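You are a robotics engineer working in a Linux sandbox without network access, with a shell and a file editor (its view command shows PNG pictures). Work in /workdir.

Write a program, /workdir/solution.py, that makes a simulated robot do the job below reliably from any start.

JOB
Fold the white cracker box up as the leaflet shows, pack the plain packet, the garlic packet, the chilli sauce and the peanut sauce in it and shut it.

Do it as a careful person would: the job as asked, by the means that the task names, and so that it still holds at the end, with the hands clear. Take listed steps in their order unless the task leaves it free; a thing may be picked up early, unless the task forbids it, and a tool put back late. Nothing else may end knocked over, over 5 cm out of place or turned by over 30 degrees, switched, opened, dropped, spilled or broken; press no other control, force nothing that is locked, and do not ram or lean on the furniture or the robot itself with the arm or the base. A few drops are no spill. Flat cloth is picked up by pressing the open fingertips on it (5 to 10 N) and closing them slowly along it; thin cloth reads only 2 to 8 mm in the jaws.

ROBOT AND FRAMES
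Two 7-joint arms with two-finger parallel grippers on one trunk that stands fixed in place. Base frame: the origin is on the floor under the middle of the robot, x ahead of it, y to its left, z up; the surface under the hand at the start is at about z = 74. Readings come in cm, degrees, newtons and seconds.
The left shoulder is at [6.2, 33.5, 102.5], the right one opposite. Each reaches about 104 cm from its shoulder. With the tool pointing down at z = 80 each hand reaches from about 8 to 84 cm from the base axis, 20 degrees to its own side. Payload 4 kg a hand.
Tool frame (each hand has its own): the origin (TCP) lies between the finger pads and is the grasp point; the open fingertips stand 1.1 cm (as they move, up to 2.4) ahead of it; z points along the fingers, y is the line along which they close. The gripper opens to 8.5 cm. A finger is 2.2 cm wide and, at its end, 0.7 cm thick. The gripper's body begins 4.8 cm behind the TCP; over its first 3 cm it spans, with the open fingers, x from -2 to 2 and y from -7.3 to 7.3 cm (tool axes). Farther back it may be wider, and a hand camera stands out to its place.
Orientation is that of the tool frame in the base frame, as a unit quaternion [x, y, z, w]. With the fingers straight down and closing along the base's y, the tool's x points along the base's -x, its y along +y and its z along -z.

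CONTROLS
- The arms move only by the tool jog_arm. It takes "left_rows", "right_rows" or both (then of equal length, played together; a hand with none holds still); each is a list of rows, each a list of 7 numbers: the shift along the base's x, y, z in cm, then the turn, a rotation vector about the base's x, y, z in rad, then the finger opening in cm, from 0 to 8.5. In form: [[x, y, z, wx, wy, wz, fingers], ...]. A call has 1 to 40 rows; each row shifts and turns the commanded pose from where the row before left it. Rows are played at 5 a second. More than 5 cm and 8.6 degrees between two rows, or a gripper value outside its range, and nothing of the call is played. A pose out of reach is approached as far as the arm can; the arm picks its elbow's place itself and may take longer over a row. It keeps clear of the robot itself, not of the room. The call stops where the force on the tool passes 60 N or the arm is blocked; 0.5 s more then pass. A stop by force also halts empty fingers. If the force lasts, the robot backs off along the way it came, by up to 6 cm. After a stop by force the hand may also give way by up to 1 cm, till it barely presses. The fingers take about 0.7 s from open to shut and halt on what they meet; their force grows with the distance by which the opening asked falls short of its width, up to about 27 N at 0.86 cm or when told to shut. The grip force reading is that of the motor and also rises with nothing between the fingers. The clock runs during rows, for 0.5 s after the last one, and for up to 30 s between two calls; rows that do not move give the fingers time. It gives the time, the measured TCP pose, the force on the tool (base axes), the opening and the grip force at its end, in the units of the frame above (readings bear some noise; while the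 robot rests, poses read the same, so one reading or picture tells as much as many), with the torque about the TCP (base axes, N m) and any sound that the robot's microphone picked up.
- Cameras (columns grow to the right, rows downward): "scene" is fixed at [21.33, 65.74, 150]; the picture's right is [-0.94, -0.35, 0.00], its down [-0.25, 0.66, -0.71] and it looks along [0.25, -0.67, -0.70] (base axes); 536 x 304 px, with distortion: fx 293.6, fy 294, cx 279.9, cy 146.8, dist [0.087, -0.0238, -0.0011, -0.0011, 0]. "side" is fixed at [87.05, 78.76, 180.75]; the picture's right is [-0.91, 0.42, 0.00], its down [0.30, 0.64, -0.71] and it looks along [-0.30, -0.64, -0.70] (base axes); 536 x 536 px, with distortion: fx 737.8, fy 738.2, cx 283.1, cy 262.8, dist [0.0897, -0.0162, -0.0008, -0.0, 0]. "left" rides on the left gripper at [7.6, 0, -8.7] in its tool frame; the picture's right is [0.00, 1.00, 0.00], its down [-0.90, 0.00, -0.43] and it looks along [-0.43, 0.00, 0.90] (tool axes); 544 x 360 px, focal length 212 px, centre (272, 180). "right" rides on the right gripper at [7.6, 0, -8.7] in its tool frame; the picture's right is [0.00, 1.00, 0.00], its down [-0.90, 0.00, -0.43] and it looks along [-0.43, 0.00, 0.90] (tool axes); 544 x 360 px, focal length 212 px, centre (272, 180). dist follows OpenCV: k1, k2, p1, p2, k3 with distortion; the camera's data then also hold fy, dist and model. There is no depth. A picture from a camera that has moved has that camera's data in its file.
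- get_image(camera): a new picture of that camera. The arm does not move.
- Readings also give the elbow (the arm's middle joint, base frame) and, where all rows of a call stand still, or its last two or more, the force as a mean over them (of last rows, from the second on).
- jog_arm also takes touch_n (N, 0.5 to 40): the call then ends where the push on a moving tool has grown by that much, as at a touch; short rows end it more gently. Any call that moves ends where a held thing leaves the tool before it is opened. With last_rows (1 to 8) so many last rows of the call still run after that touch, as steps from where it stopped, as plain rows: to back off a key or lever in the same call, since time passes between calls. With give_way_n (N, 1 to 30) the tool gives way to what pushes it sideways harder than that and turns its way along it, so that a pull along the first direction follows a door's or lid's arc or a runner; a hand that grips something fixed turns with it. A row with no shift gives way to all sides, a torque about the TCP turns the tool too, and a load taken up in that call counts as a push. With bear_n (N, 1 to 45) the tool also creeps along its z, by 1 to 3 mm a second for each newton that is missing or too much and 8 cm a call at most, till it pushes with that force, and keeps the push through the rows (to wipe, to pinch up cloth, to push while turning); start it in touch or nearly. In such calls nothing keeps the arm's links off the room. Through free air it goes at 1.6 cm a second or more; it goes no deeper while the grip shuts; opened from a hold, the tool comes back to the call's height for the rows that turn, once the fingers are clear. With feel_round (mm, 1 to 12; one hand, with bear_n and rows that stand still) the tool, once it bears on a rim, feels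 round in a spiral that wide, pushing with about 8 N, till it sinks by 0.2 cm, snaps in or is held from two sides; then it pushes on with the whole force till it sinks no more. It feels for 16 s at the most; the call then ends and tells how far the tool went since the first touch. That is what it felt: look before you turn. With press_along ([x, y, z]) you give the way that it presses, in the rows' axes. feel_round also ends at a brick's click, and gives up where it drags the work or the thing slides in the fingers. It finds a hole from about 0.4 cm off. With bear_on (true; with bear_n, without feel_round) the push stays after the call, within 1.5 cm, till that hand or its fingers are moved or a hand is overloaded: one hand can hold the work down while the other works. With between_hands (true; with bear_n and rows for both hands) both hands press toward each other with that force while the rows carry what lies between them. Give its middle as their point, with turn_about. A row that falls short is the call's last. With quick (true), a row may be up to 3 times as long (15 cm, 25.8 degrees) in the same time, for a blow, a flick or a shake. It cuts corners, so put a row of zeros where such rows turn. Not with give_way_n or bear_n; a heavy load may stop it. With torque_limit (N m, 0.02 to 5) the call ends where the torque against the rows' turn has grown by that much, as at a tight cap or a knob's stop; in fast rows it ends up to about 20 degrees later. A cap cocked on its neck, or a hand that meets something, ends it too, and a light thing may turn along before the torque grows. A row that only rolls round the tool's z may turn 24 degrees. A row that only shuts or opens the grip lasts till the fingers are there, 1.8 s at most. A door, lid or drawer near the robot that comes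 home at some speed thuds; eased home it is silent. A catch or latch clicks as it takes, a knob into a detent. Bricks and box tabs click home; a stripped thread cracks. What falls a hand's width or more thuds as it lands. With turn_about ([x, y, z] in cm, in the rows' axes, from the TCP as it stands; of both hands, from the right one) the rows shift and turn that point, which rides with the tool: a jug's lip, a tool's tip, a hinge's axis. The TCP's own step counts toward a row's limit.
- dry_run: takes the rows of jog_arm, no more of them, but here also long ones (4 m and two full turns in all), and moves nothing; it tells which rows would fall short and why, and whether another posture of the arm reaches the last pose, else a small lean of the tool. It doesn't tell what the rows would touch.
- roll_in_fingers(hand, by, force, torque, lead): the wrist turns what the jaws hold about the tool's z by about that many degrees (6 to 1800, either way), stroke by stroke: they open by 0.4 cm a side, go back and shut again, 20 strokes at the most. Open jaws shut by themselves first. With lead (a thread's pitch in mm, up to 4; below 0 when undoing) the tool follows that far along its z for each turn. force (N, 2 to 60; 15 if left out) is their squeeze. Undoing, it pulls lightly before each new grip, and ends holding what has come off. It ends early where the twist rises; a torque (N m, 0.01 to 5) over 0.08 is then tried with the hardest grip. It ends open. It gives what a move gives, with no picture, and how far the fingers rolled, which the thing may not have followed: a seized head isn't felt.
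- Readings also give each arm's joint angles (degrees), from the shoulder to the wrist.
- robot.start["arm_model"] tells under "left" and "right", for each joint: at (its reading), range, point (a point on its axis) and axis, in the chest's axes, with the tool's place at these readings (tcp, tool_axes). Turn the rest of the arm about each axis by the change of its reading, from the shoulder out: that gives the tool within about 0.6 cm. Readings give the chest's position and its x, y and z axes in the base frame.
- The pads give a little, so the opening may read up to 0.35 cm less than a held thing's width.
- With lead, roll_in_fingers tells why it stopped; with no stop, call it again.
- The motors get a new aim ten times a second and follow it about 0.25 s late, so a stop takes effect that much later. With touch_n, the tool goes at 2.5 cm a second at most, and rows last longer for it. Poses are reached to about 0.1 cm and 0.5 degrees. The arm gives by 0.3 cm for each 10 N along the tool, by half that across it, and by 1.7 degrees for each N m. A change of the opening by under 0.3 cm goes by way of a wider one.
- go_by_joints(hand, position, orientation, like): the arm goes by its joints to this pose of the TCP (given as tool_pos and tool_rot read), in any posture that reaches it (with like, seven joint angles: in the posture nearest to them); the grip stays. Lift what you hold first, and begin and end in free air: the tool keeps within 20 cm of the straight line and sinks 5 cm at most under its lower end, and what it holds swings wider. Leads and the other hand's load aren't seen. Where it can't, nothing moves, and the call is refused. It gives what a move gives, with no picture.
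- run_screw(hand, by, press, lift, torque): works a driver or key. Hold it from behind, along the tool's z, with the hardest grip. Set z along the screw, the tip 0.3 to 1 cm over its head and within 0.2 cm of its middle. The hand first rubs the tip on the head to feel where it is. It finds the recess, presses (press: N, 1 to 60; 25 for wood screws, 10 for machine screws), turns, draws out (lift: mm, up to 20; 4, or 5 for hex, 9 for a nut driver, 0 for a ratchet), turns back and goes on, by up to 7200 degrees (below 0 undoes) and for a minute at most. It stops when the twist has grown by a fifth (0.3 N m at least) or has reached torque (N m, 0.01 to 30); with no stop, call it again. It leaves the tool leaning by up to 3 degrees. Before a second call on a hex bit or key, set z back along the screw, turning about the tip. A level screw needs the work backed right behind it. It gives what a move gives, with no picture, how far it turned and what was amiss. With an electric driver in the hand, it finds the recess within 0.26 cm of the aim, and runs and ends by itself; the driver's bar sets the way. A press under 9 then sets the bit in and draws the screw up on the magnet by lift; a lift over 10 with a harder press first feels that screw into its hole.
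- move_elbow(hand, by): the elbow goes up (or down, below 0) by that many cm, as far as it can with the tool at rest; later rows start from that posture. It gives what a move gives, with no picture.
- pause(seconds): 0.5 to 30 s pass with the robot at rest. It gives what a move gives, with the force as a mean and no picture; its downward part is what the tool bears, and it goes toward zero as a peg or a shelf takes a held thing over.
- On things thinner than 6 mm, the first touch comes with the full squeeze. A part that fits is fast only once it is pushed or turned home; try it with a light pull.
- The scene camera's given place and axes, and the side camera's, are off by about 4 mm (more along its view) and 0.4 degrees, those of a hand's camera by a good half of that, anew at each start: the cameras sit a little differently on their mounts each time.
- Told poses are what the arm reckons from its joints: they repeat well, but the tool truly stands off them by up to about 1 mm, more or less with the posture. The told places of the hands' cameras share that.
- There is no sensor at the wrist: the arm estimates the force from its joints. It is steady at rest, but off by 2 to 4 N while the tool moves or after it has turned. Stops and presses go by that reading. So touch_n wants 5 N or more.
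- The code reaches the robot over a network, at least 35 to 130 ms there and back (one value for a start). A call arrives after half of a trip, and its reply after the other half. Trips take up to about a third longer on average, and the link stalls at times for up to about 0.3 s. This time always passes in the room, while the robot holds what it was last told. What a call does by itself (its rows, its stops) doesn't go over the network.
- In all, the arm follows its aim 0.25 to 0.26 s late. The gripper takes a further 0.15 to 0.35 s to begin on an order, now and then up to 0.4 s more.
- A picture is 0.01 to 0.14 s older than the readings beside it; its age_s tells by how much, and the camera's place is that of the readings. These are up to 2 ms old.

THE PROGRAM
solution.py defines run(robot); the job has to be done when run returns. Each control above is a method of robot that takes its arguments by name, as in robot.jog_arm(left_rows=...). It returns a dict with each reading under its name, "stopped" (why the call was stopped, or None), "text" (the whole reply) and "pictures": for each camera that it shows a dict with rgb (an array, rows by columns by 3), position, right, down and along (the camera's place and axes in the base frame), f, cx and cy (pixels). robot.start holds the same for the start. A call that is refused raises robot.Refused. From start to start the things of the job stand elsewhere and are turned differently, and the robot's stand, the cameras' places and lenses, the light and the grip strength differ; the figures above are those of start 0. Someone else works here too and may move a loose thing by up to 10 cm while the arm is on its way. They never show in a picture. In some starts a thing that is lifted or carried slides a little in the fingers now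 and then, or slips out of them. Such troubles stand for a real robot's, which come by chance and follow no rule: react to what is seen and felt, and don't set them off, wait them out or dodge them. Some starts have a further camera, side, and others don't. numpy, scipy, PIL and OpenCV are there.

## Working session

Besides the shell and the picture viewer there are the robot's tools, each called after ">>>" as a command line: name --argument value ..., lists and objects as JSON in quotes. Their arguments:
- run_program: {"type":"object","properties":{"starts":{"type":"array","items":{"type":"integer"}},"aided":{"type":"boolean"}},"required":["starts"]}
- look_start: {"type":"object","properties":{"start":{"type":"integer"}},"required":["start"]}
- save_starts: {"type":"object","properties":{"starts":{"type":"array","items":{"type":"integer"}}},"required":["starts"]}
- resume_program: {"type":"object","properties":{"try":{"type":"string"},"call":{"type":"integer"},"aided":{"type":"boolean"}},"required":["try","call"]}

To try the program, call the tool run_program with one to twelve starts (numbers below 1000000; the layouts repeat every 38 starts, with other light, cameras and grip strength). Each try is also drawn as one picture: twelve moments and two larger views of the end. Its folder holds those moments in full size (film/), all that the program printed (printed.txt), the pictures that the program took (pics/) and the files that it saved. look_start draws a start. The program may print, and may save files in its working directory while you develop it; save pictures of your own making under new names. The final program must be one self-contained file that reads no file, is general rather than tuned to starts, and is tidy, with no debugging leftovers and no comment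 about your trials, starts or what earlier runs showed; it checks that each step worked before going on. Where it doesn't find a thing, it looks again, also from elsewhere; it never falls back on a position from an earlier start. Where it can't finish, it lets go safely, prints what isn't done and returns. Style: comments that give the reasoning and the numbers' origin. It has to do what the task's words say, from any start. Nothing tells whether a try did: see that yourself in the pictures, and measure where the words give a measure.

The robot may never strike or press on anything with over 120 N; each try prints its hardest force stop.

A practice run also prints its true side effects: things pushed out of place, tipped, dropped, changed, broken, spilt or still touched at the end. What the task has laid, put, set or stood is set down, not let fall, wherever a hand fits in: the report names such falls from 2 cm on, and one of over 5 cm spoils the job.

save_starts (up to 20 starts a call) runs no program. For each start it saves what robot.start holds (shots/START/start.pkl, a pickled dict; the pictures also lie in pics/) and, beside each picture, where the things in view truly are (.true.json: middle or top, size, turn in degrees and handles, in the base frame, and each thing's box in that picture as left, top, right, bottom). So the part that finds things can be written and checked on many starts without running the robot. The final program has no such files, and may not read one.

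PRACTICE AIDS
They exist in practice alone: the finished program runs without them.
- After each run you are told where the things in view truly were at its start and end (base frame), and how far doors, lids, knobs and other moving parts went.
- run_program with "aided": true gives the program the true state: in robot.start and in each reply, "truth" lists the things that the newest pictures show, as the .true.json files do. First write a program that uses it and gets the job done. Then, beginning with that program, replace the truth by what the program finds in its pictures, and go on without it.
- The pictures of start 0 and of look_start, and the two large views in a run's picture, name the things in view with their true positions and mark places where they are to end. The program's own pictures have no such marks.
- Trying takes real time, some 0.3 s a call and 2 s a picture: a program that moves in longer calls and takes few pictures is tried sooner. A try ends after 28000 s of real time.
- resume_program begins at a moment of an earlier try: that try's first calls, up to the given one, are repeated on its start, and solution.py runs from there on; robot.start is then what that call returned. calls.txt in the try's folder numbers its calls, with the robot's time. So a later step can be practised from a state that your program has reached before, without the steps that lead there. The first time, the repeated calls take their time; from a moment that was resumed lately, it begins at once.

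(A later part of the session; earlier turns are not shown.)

```bash
cd /workdir; ls; wc -l src/*.py; cat build; cat src/60_pack.py
```

```text
__pycache__
build
dev
dv
fallback_069.py
final_a.py
lg
mk
pics
pv
runs
shots
solution.py
src
src_v1
src_v2
src_v3
src_v4
start0
tools
view
   71 src/00_head.py
   74 src/10_model.py
  314 src/20_vision.py
   83 src/24_table.py
  180 src/26_goods.py
  236 src/30_arms.py
  334 src/40_bench.py
  397 src/50_fold.py
  235 src/60_pack.py
   46 src/90_run.py
 1970 total
#!/bin/bash
cd /workdir; if [ $# = 0 ]; then cat src/*.py > solution.py; else cat src/*.py dv/dbg.py "${@/#/dv/}" dv/zz.py > solution.py; fi; python3 -m py_compile solution.py


# ---------------------------------------------------------------------------------------
# Packing.
# ---------------------------------------------------------------------------------------

# Two rows, with a finger's room between them, and clear of where wings and flap come down.
SLOTS = {PLAIN: (-2.7, 4.1), GARLIC: (-2.7, -2.6), CHILLI: (5.2, 3.5), PEANUT: (5.2, -2.7)}
GRIP_HEIGHT = 1.4   # of the fingertips above a thing's foot
WORLD = Frame(0, 0, 0)


def hand_balls(opening):
    """Balls (x, y, z, radius) that cover the hand, in tool axes from between the fingertips."""
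    balls = [(7.6, 0, -11.5, 3), (0, 0, -16, 4.8), (0, 0, -24, 4.8), (0, 0, -32, 6)]
    finger = (0.3, -0.5, 0.6), (0.3, -1.7, 0.6), (0.7, -3, 1), (1.2, -5.5, 1.6)
    for s in (-1, 1):
        balls.append((0, s * 2.6, -10.5, 3.8))
        balls += [(x, s * (opening / 2 + out), z, radius)
                  for x in (-0.5, 0.5) for out, z, radius in finger]
    return np.array(balls)


class Grip(NamedTuple):
    heading: float  # of the camera's side of the hand
    pitch: float    # lean about the closing line
    roll: float     # lean to the side
    along: float    # from the thing's middle towards the heading
    opening: float

    def rot(self):
        return turn(UP, self.heading) * turn(EX, self.roll) * turn(EY, self.pitch) * upright(EX)

    def point(self):
        """Where the fingertips are, from the middle of the thing's foot."""
        return vec(*self.along * vec(*cs(self.heading)), GRIP_HEIGHT)


class Packer(Folder):
    def within(self, pose):
        x, y, _ = self.frame.local((*pose[:2], 0))
        return abs(x) < SIDE_X and abs(y) < BACK_Y

    def inside(self, name):
        return self.within(self.goods[name])

    def foot(self, name):
        return vec(*self.goods[name][:2], CARD * self.inside(name))

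    def in_slot(self, name):
        """Whether a thing lies in the box, close enough to its slot to hinder nothing."""
        if name not in self.goods:
            return False
        corners = self.frame.local(outline(name, self.goods[name]))
        off = self.frame.local((*self.goods[name][:2], 0))[:2] - SLOTS[name]
        return (np.abs(off).max() < 1.3 and np.abs(corners[:, 0]).max() < 8.6
                and corners[:, 1].min() > -6.4)

    def plan_grip(self, name):
        """The grip that keeps the hand clear of everything round a thing, with the least lean.

        A lean about the closing line is kept till the thing is set down. A sideways lean is not:
        the pads tilt the thing to themselves.
        """
        arms, foot = self.arms, self.foot(name)
        middle, room = WORLD.world(foot), self.table.room(least=11)
        near = [rim_points(card_faces(self.frame, self.angles))[1]]
        for other in set(self.goods) - {name}:
            corners = outline(other, self.goods[other]) + UP * (GOODS_HEIGHT - 0.5)
            near += [np.linspace(a, b, 40 // len(corners), endpoint=False)
                     for a, b in zip(corners, np.roll(corners, 1, 0))]
        near = cKDTree(np.concatenate(near))
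        headings = self.goods[name][2] + vec(0, 180) if name in PACKETS else range(0, 360, 15)
        options = []
        for choice in product(headings, (0, -10, 10, -20, 20, -30, 30), (0, -8, 8, -16, 16),
                              (0, -1.6, 1.6, -3.2, 3.2) if name in PACKETS else [0], (7.0, 6.0)):
            grip = Grip(*choice)
            point, balls = middle + grip.point(), hand_balls(grip.opening)
            centres = point + grip.rot().apply(balls[:, :3])
            gaps = np.array([near.query(centres)[0] - 0.4,
                             self.table.frame.local(centres)[:, 1] - 1.5,
                             # The leaflet leans back, and so leaves more room higher up.
                             room(centres) + 0.5 * (centres[:, 2] - TABLE_Z)]) - balls[:, 3]
            stretch = arms.chain[self.packer].stretch(Pose(point, grip.rot()))
            options.append((12 * (np.minimum(gaps, 0) ** 2).sum() + max(0, stretch - 69) ** 2
                            + (grip.pitch / 16) ** 2 + (grip.roll / 9) ** 2
                            + (grip.along / 3) ** 2 + 7 - grip.opening, grip))
        best, least = None, np.inf
        for cost, grip in sorted(options)[:60]:
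            for way in (0, 180):
                twist = abs(wrap(self.frame.yaw + way - grip.heading))
                if cost < least and twist < 140:
                    down = grip._replace(heading=way, roll=0)
                    # Towards the near side, the back ear stands in the finger's way.
                    total = cost + twist / 90 + (name == PLAIN) * max(0, -down.point()[0])
                    total += arms.posture(self.packer, self.gripping(foot, grip),
                                          [self.in_box(name, down)])[0]
                    if total < least:
                        best, least = (grip, down), total
        if best is None:
            raise Trouble(f'the {name} is out of reach')
        return best

    def gripping(self, foot, grip, opening=8.5, back=0.0):
        """The hand round a thing whose foot is given in the base frame, or so far back from it."""
        return self.at(foot + grip.point(), grip.rot(), opening, UP * back, WORLD)

    def in_box(self, name, down, opening=5.0):
        return self.at(vec(*SLOTS[name], CARD) + down.point(), down.rot(), opening)

    def notice(self, name):
        """Update where the goods round one of them are, from higher up if it is not seen."""
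        arms, base = self.arms, self.foot(name)[2]
        home = arms.aim[self.packer]
        for shift in ((0, 0, 0), (-3, 3, 5)):
            if any(shift):
                arms.jog(self.packer, home.moved(shift))
            found = self.goods_in(arms.view(self.packer), self.goods[name], 14, base)
            if any(shift):
                arms.jog(self.packer, home)
            self.goods.update((other, pose) for other, pose in found.items()
                              if other == name or not self.inside(other))
            if name in found:
                return
        del self.goods[name]
        raise Trouble(f'the {name} is not where it was')

    def approach(self, name):
        """Bring the hand over a thing, with a last look from close by. Should it or a neighbour
        have been moved, the grip is planned anew. Gives the grips to take it and to set it down."""
        for _ in range(3):
            known, (grip, down) = dict(self.goods), self.plan_grip(name)
            self.station(self.packer, self.foot(name) + UP * 17, grip.rot(), 8.5, frame=WORLD,
                         then=[self.gripping(self.foot(name), grip), self.in_box(name, down)])
            for close in (False, True):
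                self.notice(name)
                changes = {other: np.abs(wrap(pose - known.get(other, pose + 9), 180))
                           for other, pose in self.goods.items()}
                if any((change > (1.5, 1.5, 12)).any() for change in changes.values()):
                    break
                twist = wrap(self.goods[name][2] - known[name][2], 180)
                aligned = grip._replace(heading=grip.heading + twist)
                if close:
                    return aligned, down
                self.arms.jog(self.packer, self.gripping(self.foot(name), aligned, back=6.6))
        raise Trouble(f'the things round the {name} do not lie still')

    def pick(self, name, grip):
        arms, foot = self.arms, self.foot(name)
        arms.jog(self.packer, self.gripping(foot, grip, grip.opening, back=4.5), still=2)
        width = 2 * (PACKET_HALF[1] if name in PACKETS else CUP_RADIUS)
        grasp = self.gripping(foot, grip, width)
        if arms.jog(self.packer, grasp.moved(opening=grip.opening), step=0.5, touch_n=10):
            raise Trouble(f'a finger met something beside the {name}')
        # Asking for 0.9 less than the width gives the full grip; the pads give up to 0.35.
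        arms.jog(self.packer, grasp.moved(opening=width - 0.9), still=5)
        if abs(arms.pose(self.packer).opening - width) > 0.65:
            raise Trouble(f'the {name} is not between the fingers')
        arms.carrying = True

    def carry(self, name, down):
        """Bring the thing over its slot, no higher than it takes to pass goods and walls."""
        arms, start = self.arms, self.arms.aim[self.packer]
        end = self.in_box(name, down, arms.pose(self.packer).opening)
        spin, path = (end.rot * start.rot.inv()).as_rotvec(), []
        for share in np.linspace(0, 1, 14):
            position = start.position + share * (end.position - start.position)
            outside = np.maximum(np.abs(self.frame.local(position)[:2]) - (10, 8.5), 0)
            # 1.2 over the goods, and 1.3 over the walls from where a packet's end may meet them.
            lift = np.interp(np.linalg.norm(outside), (7, 10), (6.4, 4.6))
            rot = Rot.from_rotvec(spin * np.clip((share - 0.25) / 0.6, 0, 1)) * start.rot
            path.append(Pose(position + UP * lift, rot, start.opening))
        arms.jog(self.packer, *path, step=2.5, swing=6)
        return end.moved(opening=start.opening)

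    def set_down(self, name, down):
        arms, end = self.arms, self.carry(name, down)
        if not arms.holds(self.packer):
            raise Trouble(f'the {name} has slipped out')
        width = arms.pose(self.packer).opening
        arms.jog(self.packer, end, step=0.5, touch_n=6)
        if arms.pose(self.packer).position[2] > end.position[2] + 1.5:
            # It has met a wall or a neighbour: see whether the box is still where it was.
            arms.jog(self.packer, end.moved(UP * 7))
            self.fit(arms.view(self.packer))
            end = self.carry(name, down)
            arms.jog(self.packer, end, step=0.5, touch_n=8)
        arms.carrying = False
        arms.jog(self.packer, arms.aim[self.packer].moved(opening=width + 0.9), still=4)
        self.leave(self.packer, self.frame.rot.inv().apply(end.rot.apply(DOWN)) * 7)

    def inspect(self, *awaited):
        """See which goods lie in the box, from up to three places, as lids glare from some."""
        expected = {*awaited, *filter(self.inside, self.goods)}
        missing = set(expected)
        rot = self.frame.rot.inv() * self.arms.aim[self.packer].rot
        camera = np.sign(rot.apply(EX)[0]) * EX
        for place in (vec(0, -1, 21), vec(0, 3, 19) - 7 * camera, vec(0, -6, 23) + 2 * camera):
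            self.station(self.packer, place, upright(camera), 8.5)
            view = self.look(self.packer)
            found = self.goods_in(view, self.frame.origin, 10, CARD)
            found = {name: pose for name, pose in found.items()
                     if name in expected and self.within(pose)}
            self.goods.update(found)
            missing -= set(found)
            if not missing:
                break
        for name in missing:
            self.goods.pop(name, None)

    def pack(self, name):
        if self.packer == 'right' and self.tip('left')[1] < 25:
            self.park('left', 28)
        if self.attempt or not any(map(self.inside, self.goods)):
            self.inspect(*{name} - set(self.goods))
        if name not in self.goods:
            self.seek([name])
        if name not in self.goods:
            raise Trouble(f'the {name} is not to be seen')
        if self.in_slot(name):
            return
        grip, down = self.approach(name)
        if not self.in_slot(name):      # seen from close by, it may lie well after all
            self.pick(name, grip)
            del self.goods[name]
            self.set_down(name, down)
            self.inspect(name)
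        if not self.in_slot(name):
            raise Trouble(f'the {name} does not lie in its place')

    def check_goods(self):
        """The last look into the box has shown all four; one that was pushed is put back."""
        for name in SLOTS:
            if not self.in_slot(name):
                self.pack(name)
```

```bash
cd /workdir; cat src/26_goods.py
```

```text
# ---------------------------------------------------------------------------------------
# The goods. Colours are (warmth, redness) less those of the wood, as read off pictures.
# ---------------------------------------------------------------------------------------

PLAIN, GARLIC, CHILLI, PEANUT = 'plain packet', 'garlic packet', 'chilli sauce', 'peanut sauce'
PACKETS, CUPS = (PLAIN, GARLIC), (CHILLI, PEANUT)
GOODS_HEIGHT = 3.4
PACKET_HALF = vec(5.0, 2.5)
CUP_RADIUS = 2.4


def packet_corners(pose, base=0.0):
    corners = [(x, y, base + z) for x in (-1, 1) for y in (-1, 1) for z in (0, GOODS_HEIGHT)]
    return Frame(*pose).world(np.array(corners) * (*PACKET_HALF, 1))


def outline(name, pose):
    """Corners of a polygon round one of the goods on the table."""
    if name in PACKETS:
        return packet_corners(pose)[[0, 2, 6, 4]]
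    return Frame(*pose).world([(*vec(*cs(a)) * CUP_RADIUS, 0) for a in range(0, 360, 30)])


def patches(view, wood, name):
    """Outlines, in pixels, of what may be the yellow or the green packet.

    Shadows beside a packet take on its colour, and glare bleaches it, so no one threshold does.
    """
    warmth, redness, light = np.moveaxis(np.nan_to_num(view.colour - wood), -1, 0)
    hue = (light > -1.8) & (warmth > 0.15 if name == PLAIN else warmth < -0.1)
    plain, strong = hue & (redness < -0.13), hue & (redness < -0.24)
    glare = (light > 0.45) | (warmth < -0.35) & (light > -0.3)
    for mask in (plain, strong, plain | glare):
        mask = cv2.morphologyEx(mask.astype(np.uint8), cv2.MORPH_OPEN, np.ones((2, 2)),
                                anchor=(0, 0))
        mask = cv2.morphologyEx(mask, cv2.MORPH_CLOSE, np.ones((7, 7)))
        for contour in cv2.findContours(mask, cv2.RETR_EXTERNAL, cv2.CHAIN_APPROX_NONE)[0]:
            inside = cv2.fillPoly(np.zeros_like(mask), [contour], 1) > 0
            if inside.sum() > 70 and plain[inside].mean() > 0.4:
                yield contour[:, 0] + 0.75


def find_packet(view, wood, name, base=0.0):
    """(pose, doubt) of a packet; doubt is the misfit of its outline in cm."""
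    eye = view.place()[0]
    ways = np.array([cs(angle) for angle in range(0, 360, 10)]).T
    best = None, np.inf
    for pixels in patches(view, wood, name):
        rays = view.rays(pixels)
        if rays[:, 2].max() > -0.2:
            continue
        flat = behind(eye, eye + rays, TABLE_Z + base + 0.7 * GOODS_HEIGHT)[:, :2]
        middle, (first, second), yaw = cv2.minAreaRect(flat.astype(np.float32))
        extent = (pixels @ ways).max(0)
        scale = np.linalg.norm(eye - (*middle, TABLE_Z)) / view.focal[0]

        def misses(pose):
            corners = np.nan_to_num(view.project(packet_corners(pose, base)))
            return ((corners @ ways).max(0) - extent) * scale
        fit = least_squares(misses, (*middle, yaw + 90 * (second > first)), x_scale=(1, 1, 10),
                            loss='soft_l1', f_scale=0.2)
        doubt = np.sqrt(np.mean(fit.fun ** 2))
        if doubt < min(best[1], 1.5):
            best = vec(*fit.x[:2], wrap(fit.x[2], 180)), doubt
    return best


def find_cups(view, wood, around, span, base=0.0):
    """{name: pose} of the cups within `span` of a point, found by their white rims."""
    step = 0.2
    offsets = np.arange(-span, span + 0.01, step)
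    grid = np.dstack(np.meshgrid(around[0] + offsets, around[1] + offsets,
                                 TABLE_Z + base + GOODS_HEIGHT, indexing='ij'))
    colour = view.at(grid) - wood
    white = (colour[..., 2] - colour[..., 0]).astype(np.float32)
    rows, columns = np.indices(white.shape, np.float32)

    def ring(values, radius):
        return np.array([cv2.remap(values, columns + np.float32(s * radius / step),
                                   rows + np.float32(c * radius / step), cv2.INTER_LINEAR,
                                   borderValue=np.nan) for c, s in map(cs, range(0, 360, 18))])
    rim = np.max([ring(white, CUP_RADIUS - inset) for inset in (0.05, 0.2, 0.35)], axis=0)
    lid = cv2.blur(np.nan_to_num(colour, nan=-9).astype(np.float32), (13, 13))
    # A rim is about 0.7 whiter than the wood round it. In front of the box or the wall it stands
    # out only from its own lid, by 0.5 to 1.3; as print may too, that counts only where expected.
    expected = bool(base) | (np.linalg.norm(grid[..., :2] - around[:2], axis=2) < 1.5)
    found = {}
    for beside, least, where in ((0.5, 0.25, not base), (-0.9, 0.35, expected)):
        rise = np.nan_to_num(rim - ring(white, CUP_RADIUS + beside))
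        # It must stand out nearly all round, and its lid must be red or brown, not a dark gap.
        score = np.percentile(rise, 20, axis=0) * where
        score[(lid < (-0.3, -0.07, -0.65)).any(2)] = 0
        while score.max() > least:
            i, j = np.unravel_index(score.argmax(), score.shape)
            apart = np.hypot(rows - i, columns - j) * step
            weight = np.clip(rise.mean(0) - 0.7 * rise[:, i, j].mean(), 0, None) * (apart < 0.8)
            middle = (grid[..., :2] * weight[..., None]).sum((0, 1)) / weight.sum()
            name = CHILLI if lid[i, j, 1] > 0.1 else PEANUT     # about 0.28 and 0.0
            found.setdefault(name, vec(*middle, 0))
            score[apart < 2 * CUP_RADIUS - 0.4] = 0
    return found


def find_goods(view, wood, around, span, base=0.0):
    """{name: pose} of the goods that a view shows whole."""
    found = find_cups(view, wood, around, span, base)
    for name in PACKETS:
        pose, doubt = find_packet(view, wood, name, base)
        if doubt < 0.6:
            # In glare, the spiral that is printed on a packet looks like a cup's rim.
            found = {other: place for other, place in found.items() if other in PACKETS
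                     or (np.abs(Frame(*pose).local(place)[:2]) > PACKET_HALF).any()}
            found[name] = pose
    return found


# How a thing that has slipped may lie: its tilt about its own x, and the height of its middle.
# A tapered cup lies at 83. Higher up, a thing leans on a wall or rests on another one.
LIES = {PACKETS: ((0, 1.85), (90, 2.65), (0, 3.0), (0, 4.2), (0, 5.4)),
        CUPS: ((0, 1.85), (83, 2.35), (0, 5.4))}


def edge_pairs(name):
    """Pairs of points (on, beside) along a packet's edges or a cup's rim, from the thing's middle.

    Each comes with two normals. It shows a contrast where just one of them points to the eye.
    """
    pairs, half = [], vec(*PACKET_HALF, GOODS_HEIGHT / 2)
    if name in PACKETS:
        for i, s, t, along in product(range(3), (-1, 1), (-1, 1), (-0.7, 0, 0.7)):
            third, first, second = np.roll(np.eye(3), i, 0) * ((along,), (s,), (t,))
            edge, out = (first + second + third) * half, 0.3 * (first + second)
            pairs += [(edge - out, edge + out, first, second), (edge - out, edge + out, second, first)]
    else:
        for out in (vec(*cs(angle), 0) for angle in range(0, 360, 20)):
            rim = out * (CUP_RADIUS - 0.1) + UP * (half[2] - 0.1)
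            pairs += [(rim, rim - UP - 0.1 * out, out, -out), (rim, rim - 0.7 * out, UP, DOWN)]
    return np.array(pairs)


def find_fallen(views, wood, name, around):
    """(pose, tilt, height of the middle, contrast) of a thing that may lie anyhow near a point."""
    pairs, maps = edge_pairs(name), []
    for view in views:
        warmth, redness, light = np.moveaxis(np.nan_to_num(view.colour - wood), -1, 0)
        if name in PACKETS:
            hue = (warmth > 0.15 if name == PLAIN else warmth < -0.1) * np.clip(-redness, 0, 0.2)
            maps.append((hue * 5, hue * 5))
        else:
            # The rim is only 3 pixels wide. Beside it must lie this cup's sauce, red or brown.
            white = np.clip(light - warmth, -1, 1)
            other = (warmth < -0.3) | (redness < -0.07) | ((redness > 0.1) != (name == CHILLI))
            maps.append((cv2.dilate(white, np.ones((3, 3))), np.where(other, 1, white)))

    def best_near(middle, tilt, heading, offsets):
        on, beside, first, second = np.moveaxis(pairs @ (turn(UP, heading) * turn(EX, tilt))
                                                .as_matrix().T, 1, 0)
        places, score = middle + [(x, y, 0) for x in offsets for y in offsets], 0
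        for view, both in zip(views, maps):
            to_eye = unit(view.place()[0] - middle)
            shown = (first @ to_eye > (0.3 if name in CUPS else 0)) & (second @ to_eye < 0)
            values = [cv2.remap(values.astype(np.float32), np.nan_to_num(view.project(
                places[:, None] + points[shown]) - 0.25, nan=-9).astype(np.float32), None,
                cv2.INTER_LINEAR) for values, points in zip(both, (on, beside))]
            score += np.clip(values[0] - values[1], 0, 0.7).mean(1) / 0.7 / len(views)
        return score.max(), places[score.argmax()], heading

    finds = []
    for tilt, height in LIES[PACKETS if name in PACKETS else CUPS]:
        middle, headings = vec(*around[:2], TABLE_Z + height), np.arange(0, 360, 15)
        headings = headings[:12 if name in PACKETS else 24 if tilt else 1]
        for offsets in (np.arange(-11, 11.1, 0.4), np.arange(-0.6, 0.61, 0.1)):
            score, middle, heading = max((best_near(middle, tilt, h, offsets) for h in headings),
                                         key=lambda found: found[0])
            headings = heading + np.arange(-12, 13, 3)
        finds.append((vec(*middle[:2], heading), tilt, height, score))
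    _dbg.append(finds)
    return max(finds, key=lambda found: found[3])
```

```bash
cd /workdir; cat src/00_head.py src/30_arms.py
```

```text
"""Fold the cracker box, pack the four goods in it and shut it.

Lengths are cm, angles degrees, forces newtons. Most places are given in the box's
frame: the origin lies on the table under the middle of the box's floor, y points to
the lid, z up, and x to the side that is farther from the robot.
"""
import re
from itertools import product
from typing import NamedTuple

import cv2
import numpy as np
from scipy.optimize import least_squares
from scipy.spatial import cKDTree
from scipy.spatial.transform import Rotation as Rot

EX, EY, UP = np.eye(3)
DOWN = -UP
TABLE_Z = 74.0      # height of the surface under the hands, as the job states it
ATTEMPTS = 5        # at any one step
HANDS = ('left', 'right')
OTHER = {'left': 'right', 'right': 'left'}


class Trouble(Exception):
    """A step did not work and could not be put right."""


def vec(*parts):
    return np.array(parts, float)


def unit(v):
    return np.asarray(v, float) / np.linalg.norm(v)


def cs(angle):
    return np.cos(np.radians(angle)), np.sin(np.radians(angle))


def wrap(angle, period=360.0):
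    return (angle + period / 2) % period - period / 2


def turn(axis, angle):
    return Rot.from_rotvec(unit(axis) * np.radians(angle))


def tool(fingers, camera):
    """Orientation with the fingers along one direction and the camera towards another."""
    z = unit(fingers)
    x = unit(camera - z * (camera @ z))
    return Rot.from_matrix(np.column_stack([x, np.cross(z, x), z]))


class Frame:
    """A place and a heading on the table."""

    def __init__(self, x, y, yaw):
        self.pose = vec(x, y, yaw)
        self.origin = vec(x, y, TABLE_Z)
        self.yaw = yaw
        self.rot = turn(UP, yaw)

    def world(self, points):
        return self.origin + self.rot.apply(points)

    def local(self, points):
        return (np.asarray(points) - self.origin) @ self.rot.as_matrix()




# ---------------------------------------------------------------------------------------
# Moving.
# ---------------------------------------------------------------------------------------

FINGER_HALF = 1.1       # half the width of a finger, along the tool's x
FINGER_BACK = 0.75      # thickness of a fingertip, along the tool's y
WRIST_LENGTH = 31.0     # from the wrist's centre to the TCP, by the arm's model
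LINK_RADIUS = 7.0       # as the arm looks in pictures


def tips_ahead(opening):
    """How far the fingertips stand ahead of the TCP.

    They swing on links 5.7 long, between the job's 2.4 when shut and 1.1 when open.
    """
    return 2.4 + 5.715 * (np.sqrt(1 - (opening / 11.43 - 0.103) ** 2) - 0.9947)


class Pose:
    def __init__(self, position, rot, opening=0.0):
        self.position, self.rot, self.opening = np.asarray(position, float), rot, opening

    def moved(self, by=(0, 0, 0), opening=None):
        return Pose(self.position + by, self.rot, self.opening if opening is None else opening)


class Chain:
    """Kinematics of one arm; joint angles in radians."""

    def __init__(self, start, hand):
        model, chest = start['arm_model'][hand], np.array(start['chest position'])
        axes = np.array(start['chest axes'])
        self.zero, self.limit = np.radians(model['at']), np.radians(model['range'])
        self.points = np.array(model['point']) @ axes + chest
        self.axes = np.array([unit(a) for a in model['axis']]) @ axes
        self.tcp = np.array(model['tcp']) @ axes + chest
        self.tool = Rot.from_matrix((np.array(model['tool_axes']) @ axes).T).as_matrix()
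        self.shoulder = self.points[1]

    def forward(self, q):
        rot, shift, points, axes = np.eye(3), np.zeros(3), [], []
        steps = Rot.from_rotvec(self.axes * (q - self.zero)[:, None]).as_matrix()
        for point, axis, step in zip(self.points, self.axes, steps):
            points.append(rot @ point + shift)
            axes.append(rot @ axis)
            rot, shift = rot @ step, shift + rot @ (point - step @ point)
        return rot @ self.tcp + shift, rot @ self.tool, np.array(points), np.array(axes)

    def solve(self, pose, swivel):
        """Joint angles for a pose, elbow up, with the upper arm turned by `swivel`; or None."""
        goal = pose.rot.as_matrix()
        wrist = pose.position - WRIST_LENGTH * goal[:, 2] - self.shoulder
        heading = np.arctan2(wrist[1], wrist[0]) * self.axes[0, 2]
        q = vec(heading, 0.5, 0, 1.4, 0, 1.2, 0)
        _, rot, _, axes = self.forward(q)
        q[6] = np.arctan2(np.cross(rot[:, 0], goal[:, 0]) @ axes[6], rot[:, 0] @ goal[:, 0])
        q = self.approach(q, pose, swivel)
        return None if q is None or np.sin(q[5]) < 0 else wrap(q, 2 * np.pi)

    def approach(self, q, pose, swivel=None):
        """Go to a pose by the least joint motion, as the robot does with rows; or None."""
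        goal, count = pose.rot.as_matrix(), 6 if swivel is None else 7
        for _ in range(40):
            tcp, rot, points, axes = self.forward(q)
            miss = np.r_[(pose.position - tcp) / 30, Rot.from_matrix(goal @ rot.T).as_rotvec(),
                         (swivel or 0.0) - q[2]][:count]
            if np.abs(miss).max() < 2e-3:
                return q
            jacobian = np.vstack([np.cross(axes, tcp - points).T / 30, axes.T, np.eye(7)[2]])
            jacobian = jacobian[:count]
            step = jacobian.T @ np.linalg.solve(jacobian @ jacobian.T + 1e-4 * np.eye(count), miss)
            q = q + step * min(1, 0.3 / np.abs(step).max())
        return None

    def body(self, q):
        """Points along the upper arm, the forearm and the wrist."""
        tcp, rot, points, _ = self.forward(q)
        knots = [points[1], points[3], points[5], tcp - 14 * rot[:, 2]]
        return np.concatenate([np.linspace(a, b, 8)[1:] for a, b in zip(knots, knots[1:])])

    def stretch(self, pose):
        return np.linalg.norm(pose.position - pose.rot.apply(UP) * WRIST_LENGTH - self.shoulder)


class Arms:
    """The robot, with the commanded poses that its relative rows add up to."""

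    def __init__(self, robot):
        self.robot, self.state = robot, dict(robot.start)
        self.chain = {hand: Chain(robot.start, hand) for hand in HANDS}
        self.aim = {hand: self.pose(hand) for hand in HANDS}
        self.mount = {hand: np.zeros(6) for hand in HANDS}
        self.wall = None    # a frame whose x runs along the wall at the table's right end
        self.heard = ''
        self.carrying = False

    def pose(self, hand):
        return Pose(self.state[hand + '_tool_pos'], Rot.from_quat(self.state[hand + '_tool_rot']),
                    float(np.clip(self.state[hand + '_opening'], 0, 8.5)))

    def force(self, hand):
        return np.array(self.state[hand + '_wrist_force'], float)

    def holds(self, hand):
        return self.pose(hand).opening > self.aim[hand].opening + 0.15

    def joints(self, hand):
        return np.radians(self.state[hand + '_joint angles'])

    def call(self, name, **arguments):
        try:
            reply = getattr(self.robot, name)(**arguments)
        except self.robot.Refused as refusal:
            raise Trouble(f'{name} was refused: {refusal}') from None
        self.state.update(reply)
        self.heard += ''.join(line for line in reply['text'].splitlines()
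                              if line.startswith('heard'))
        return reply

    def view(self, camera):
        return self.as_view(camera, self.call('get_image', camera=camera)['pictures'][camera])

    def as_view(self, camera, picture):
        if camera in HANDS:
            return View(camera, picture, self.pose(camera).opening, self.mount[camera])
        return View(camera, picture)

    def wait(self, seconds):
        self.call('pause', seconds=seconds)

    def sync(self, hand):
        self.aim[hand] = self.pose(hand).moved(opening=self.aim[hand].opening)

    def jog(self, hand, *path, step=3.5, swing=8.0, still=0, **options):
        """Follow a path of poses; a stop that was not asked for raises Trouble.

        `step` and `swing` are the most that a row does; the robot allows 5 and 8.6.
        """
        other = OTHER[hand]
        rows, ends, last, kept = [], [], self.aim[hand], self.aim[other]
        for pose in path:
            shift, spin = pose.position - last.position, (pose.rot * last.rot.inv()).as_rotvec()
            count = int(max(np.linalg.norm(shift) / step, np.degrees(np.linalg.norm(spin)) / swing)
                        - 1e-6) + 1
            for opening in np.linspace(last.opening, pose.opening, count + 1)[1:]:
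                rows.append([*map(float, np.r_[shift, spin] / count), float(opening)])
            ends.append(len(rows))
            last = pose
        rows += [[0.0] * 6 + [float(last.opening)]] * (still + (not rows))
        for first in range(0, len(rows), 40):
            stopped = self.call('jog_arm', **{hand + '_rows': rows[first:first + 40]},
                                **options)['stopped']
            if stopped:
                break
        self.aim[hand] = last
        # A stop sets the commanded poses of both hands to the measured ones.
        for synced in HANDS if stopped else [hand] * bool(options):
            self.sync(synced)
        lost = re.search(r'row (\d+).*left the tool', stopped or '')
        if lost and not self.carrying:
            # Card that slides out of a pinch is no loss: lean on the box again and go on.
            self.jog(other, kept, step=0.4)
            rest = [pose for pose, end in zip(path, ends) if end >= first + int(lost[1])]
            return self.jog(hand, *rest, step=step, swing=swing, still=still, **options)
        if lost or (stopped and 'touch_n' not in options):
            raise Trouble(f'a move of the {hand} hand ended early: {stopped}')
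        return stopped

    def press(self, hand, force, direction, *path, still=0, **options):
        self.jog(hand, *path, still=still, bear_n=force,
                 press_along=[float(d) for d in direction], **options)

    def leave(self, hand, by, **options):
        """Move out of a contact. The commanded pose lies up to 2 deeper than the measured one."""
        self.sync(hand)
        self.jog(hand, self.aim[hand].moved(by), **options)
        self.sync(hand)

    def posture(self, hand, goal, then=()):
        """(cost, joint angles) for a pose, best clear of limits, wall and the other arm.

        The poses `then`, to which rows will lead on from there, count as well.
        """
        chain, other = self.chain[hand], OTHER[hand]
        other_body = self.chain[other].body(self.joints(other))[5:]

        def cost(q):
            # Margins for what rows add later: 20 at the joints, 8 between the arms, 9 at the wall.
            room = np.degrees(np.minimum(q - chain.limit[:, 0], chain.limit[:, 1] - q))
            body = chain.body(q)
            apart = np.linalg.norm(body[:, None] - other_body, axis=2).min(1)
            total = ((np.clip(20 - room, 0, None) ** 2).sum() / 100 + 100 * (room.min() < 1)
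                     + (np.clip(2 * LINK_RADIUS + 8 - apart, 0, None) ** 2).sum() / 100)
            if self.wall:
                gap = self.wall.local(body)[:, 1].min()
                total += max(0, LINK_RADIUS + 9 - gap) ** 2 / 10
            return total
        best, least = None, np.inf
        for swivel in np.radians(np.arange(-60, 61, 12)):
            q = chain.solve(goal, swivel)
            if q is None or cost(q) >= 100:
                continue
            total = abs(swivel) + 0.5 * abs(swivel - self.joints(hand)[2]) + cost(q)
            for later in (chain.approach(q, pose) for pose in then):
                total += 20 if later is None else cost(later)
            if total < least:
                best, least = q, total
        return least, best

    def travel(self, hand, goal, then=()):
        """Rise and go through free air to a pose, by the joints if the posture has to change."""
        rise = min(goal.position[2], TABLE_Z + 22) - self.aim[hand].position[2]
        if rise > 4:
            self.jog(hand, self.aim[hand].moved(UP * rise))
        _, q = self.posture(hand, goal, then)
        if q is None:
            raise Trouble(f'the {hand} hand cannot reach its place')
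        change = np.abs(q - self.joints(hand))
        if change[2] > 0.22 or change.max() > 0.9:
            try:
                stopped = self.call('go_by_joints', hand=hand, position=goal.position.tolist(),
                                    orientation=goal.rot.as_quat().tolist(),
                                    like=np.degrees(q).tolist())['stopped']
            except Trouble:
                stopped = None      # refused: nothing has moved, and rows may still get there
            self.sync(hand)
            if stopped:
                raise Trouble(f'a move of the {hand} hand ended early: {stopped}')
        for _ in range(2):
            self.jog(hand, goal)
            if np.linalg.norm(self.pose(hand).position - goal.position) < 1:
                return
            self.sync(hand)
        raise Trouble(f'the {hand} hand fell short of its place')
```

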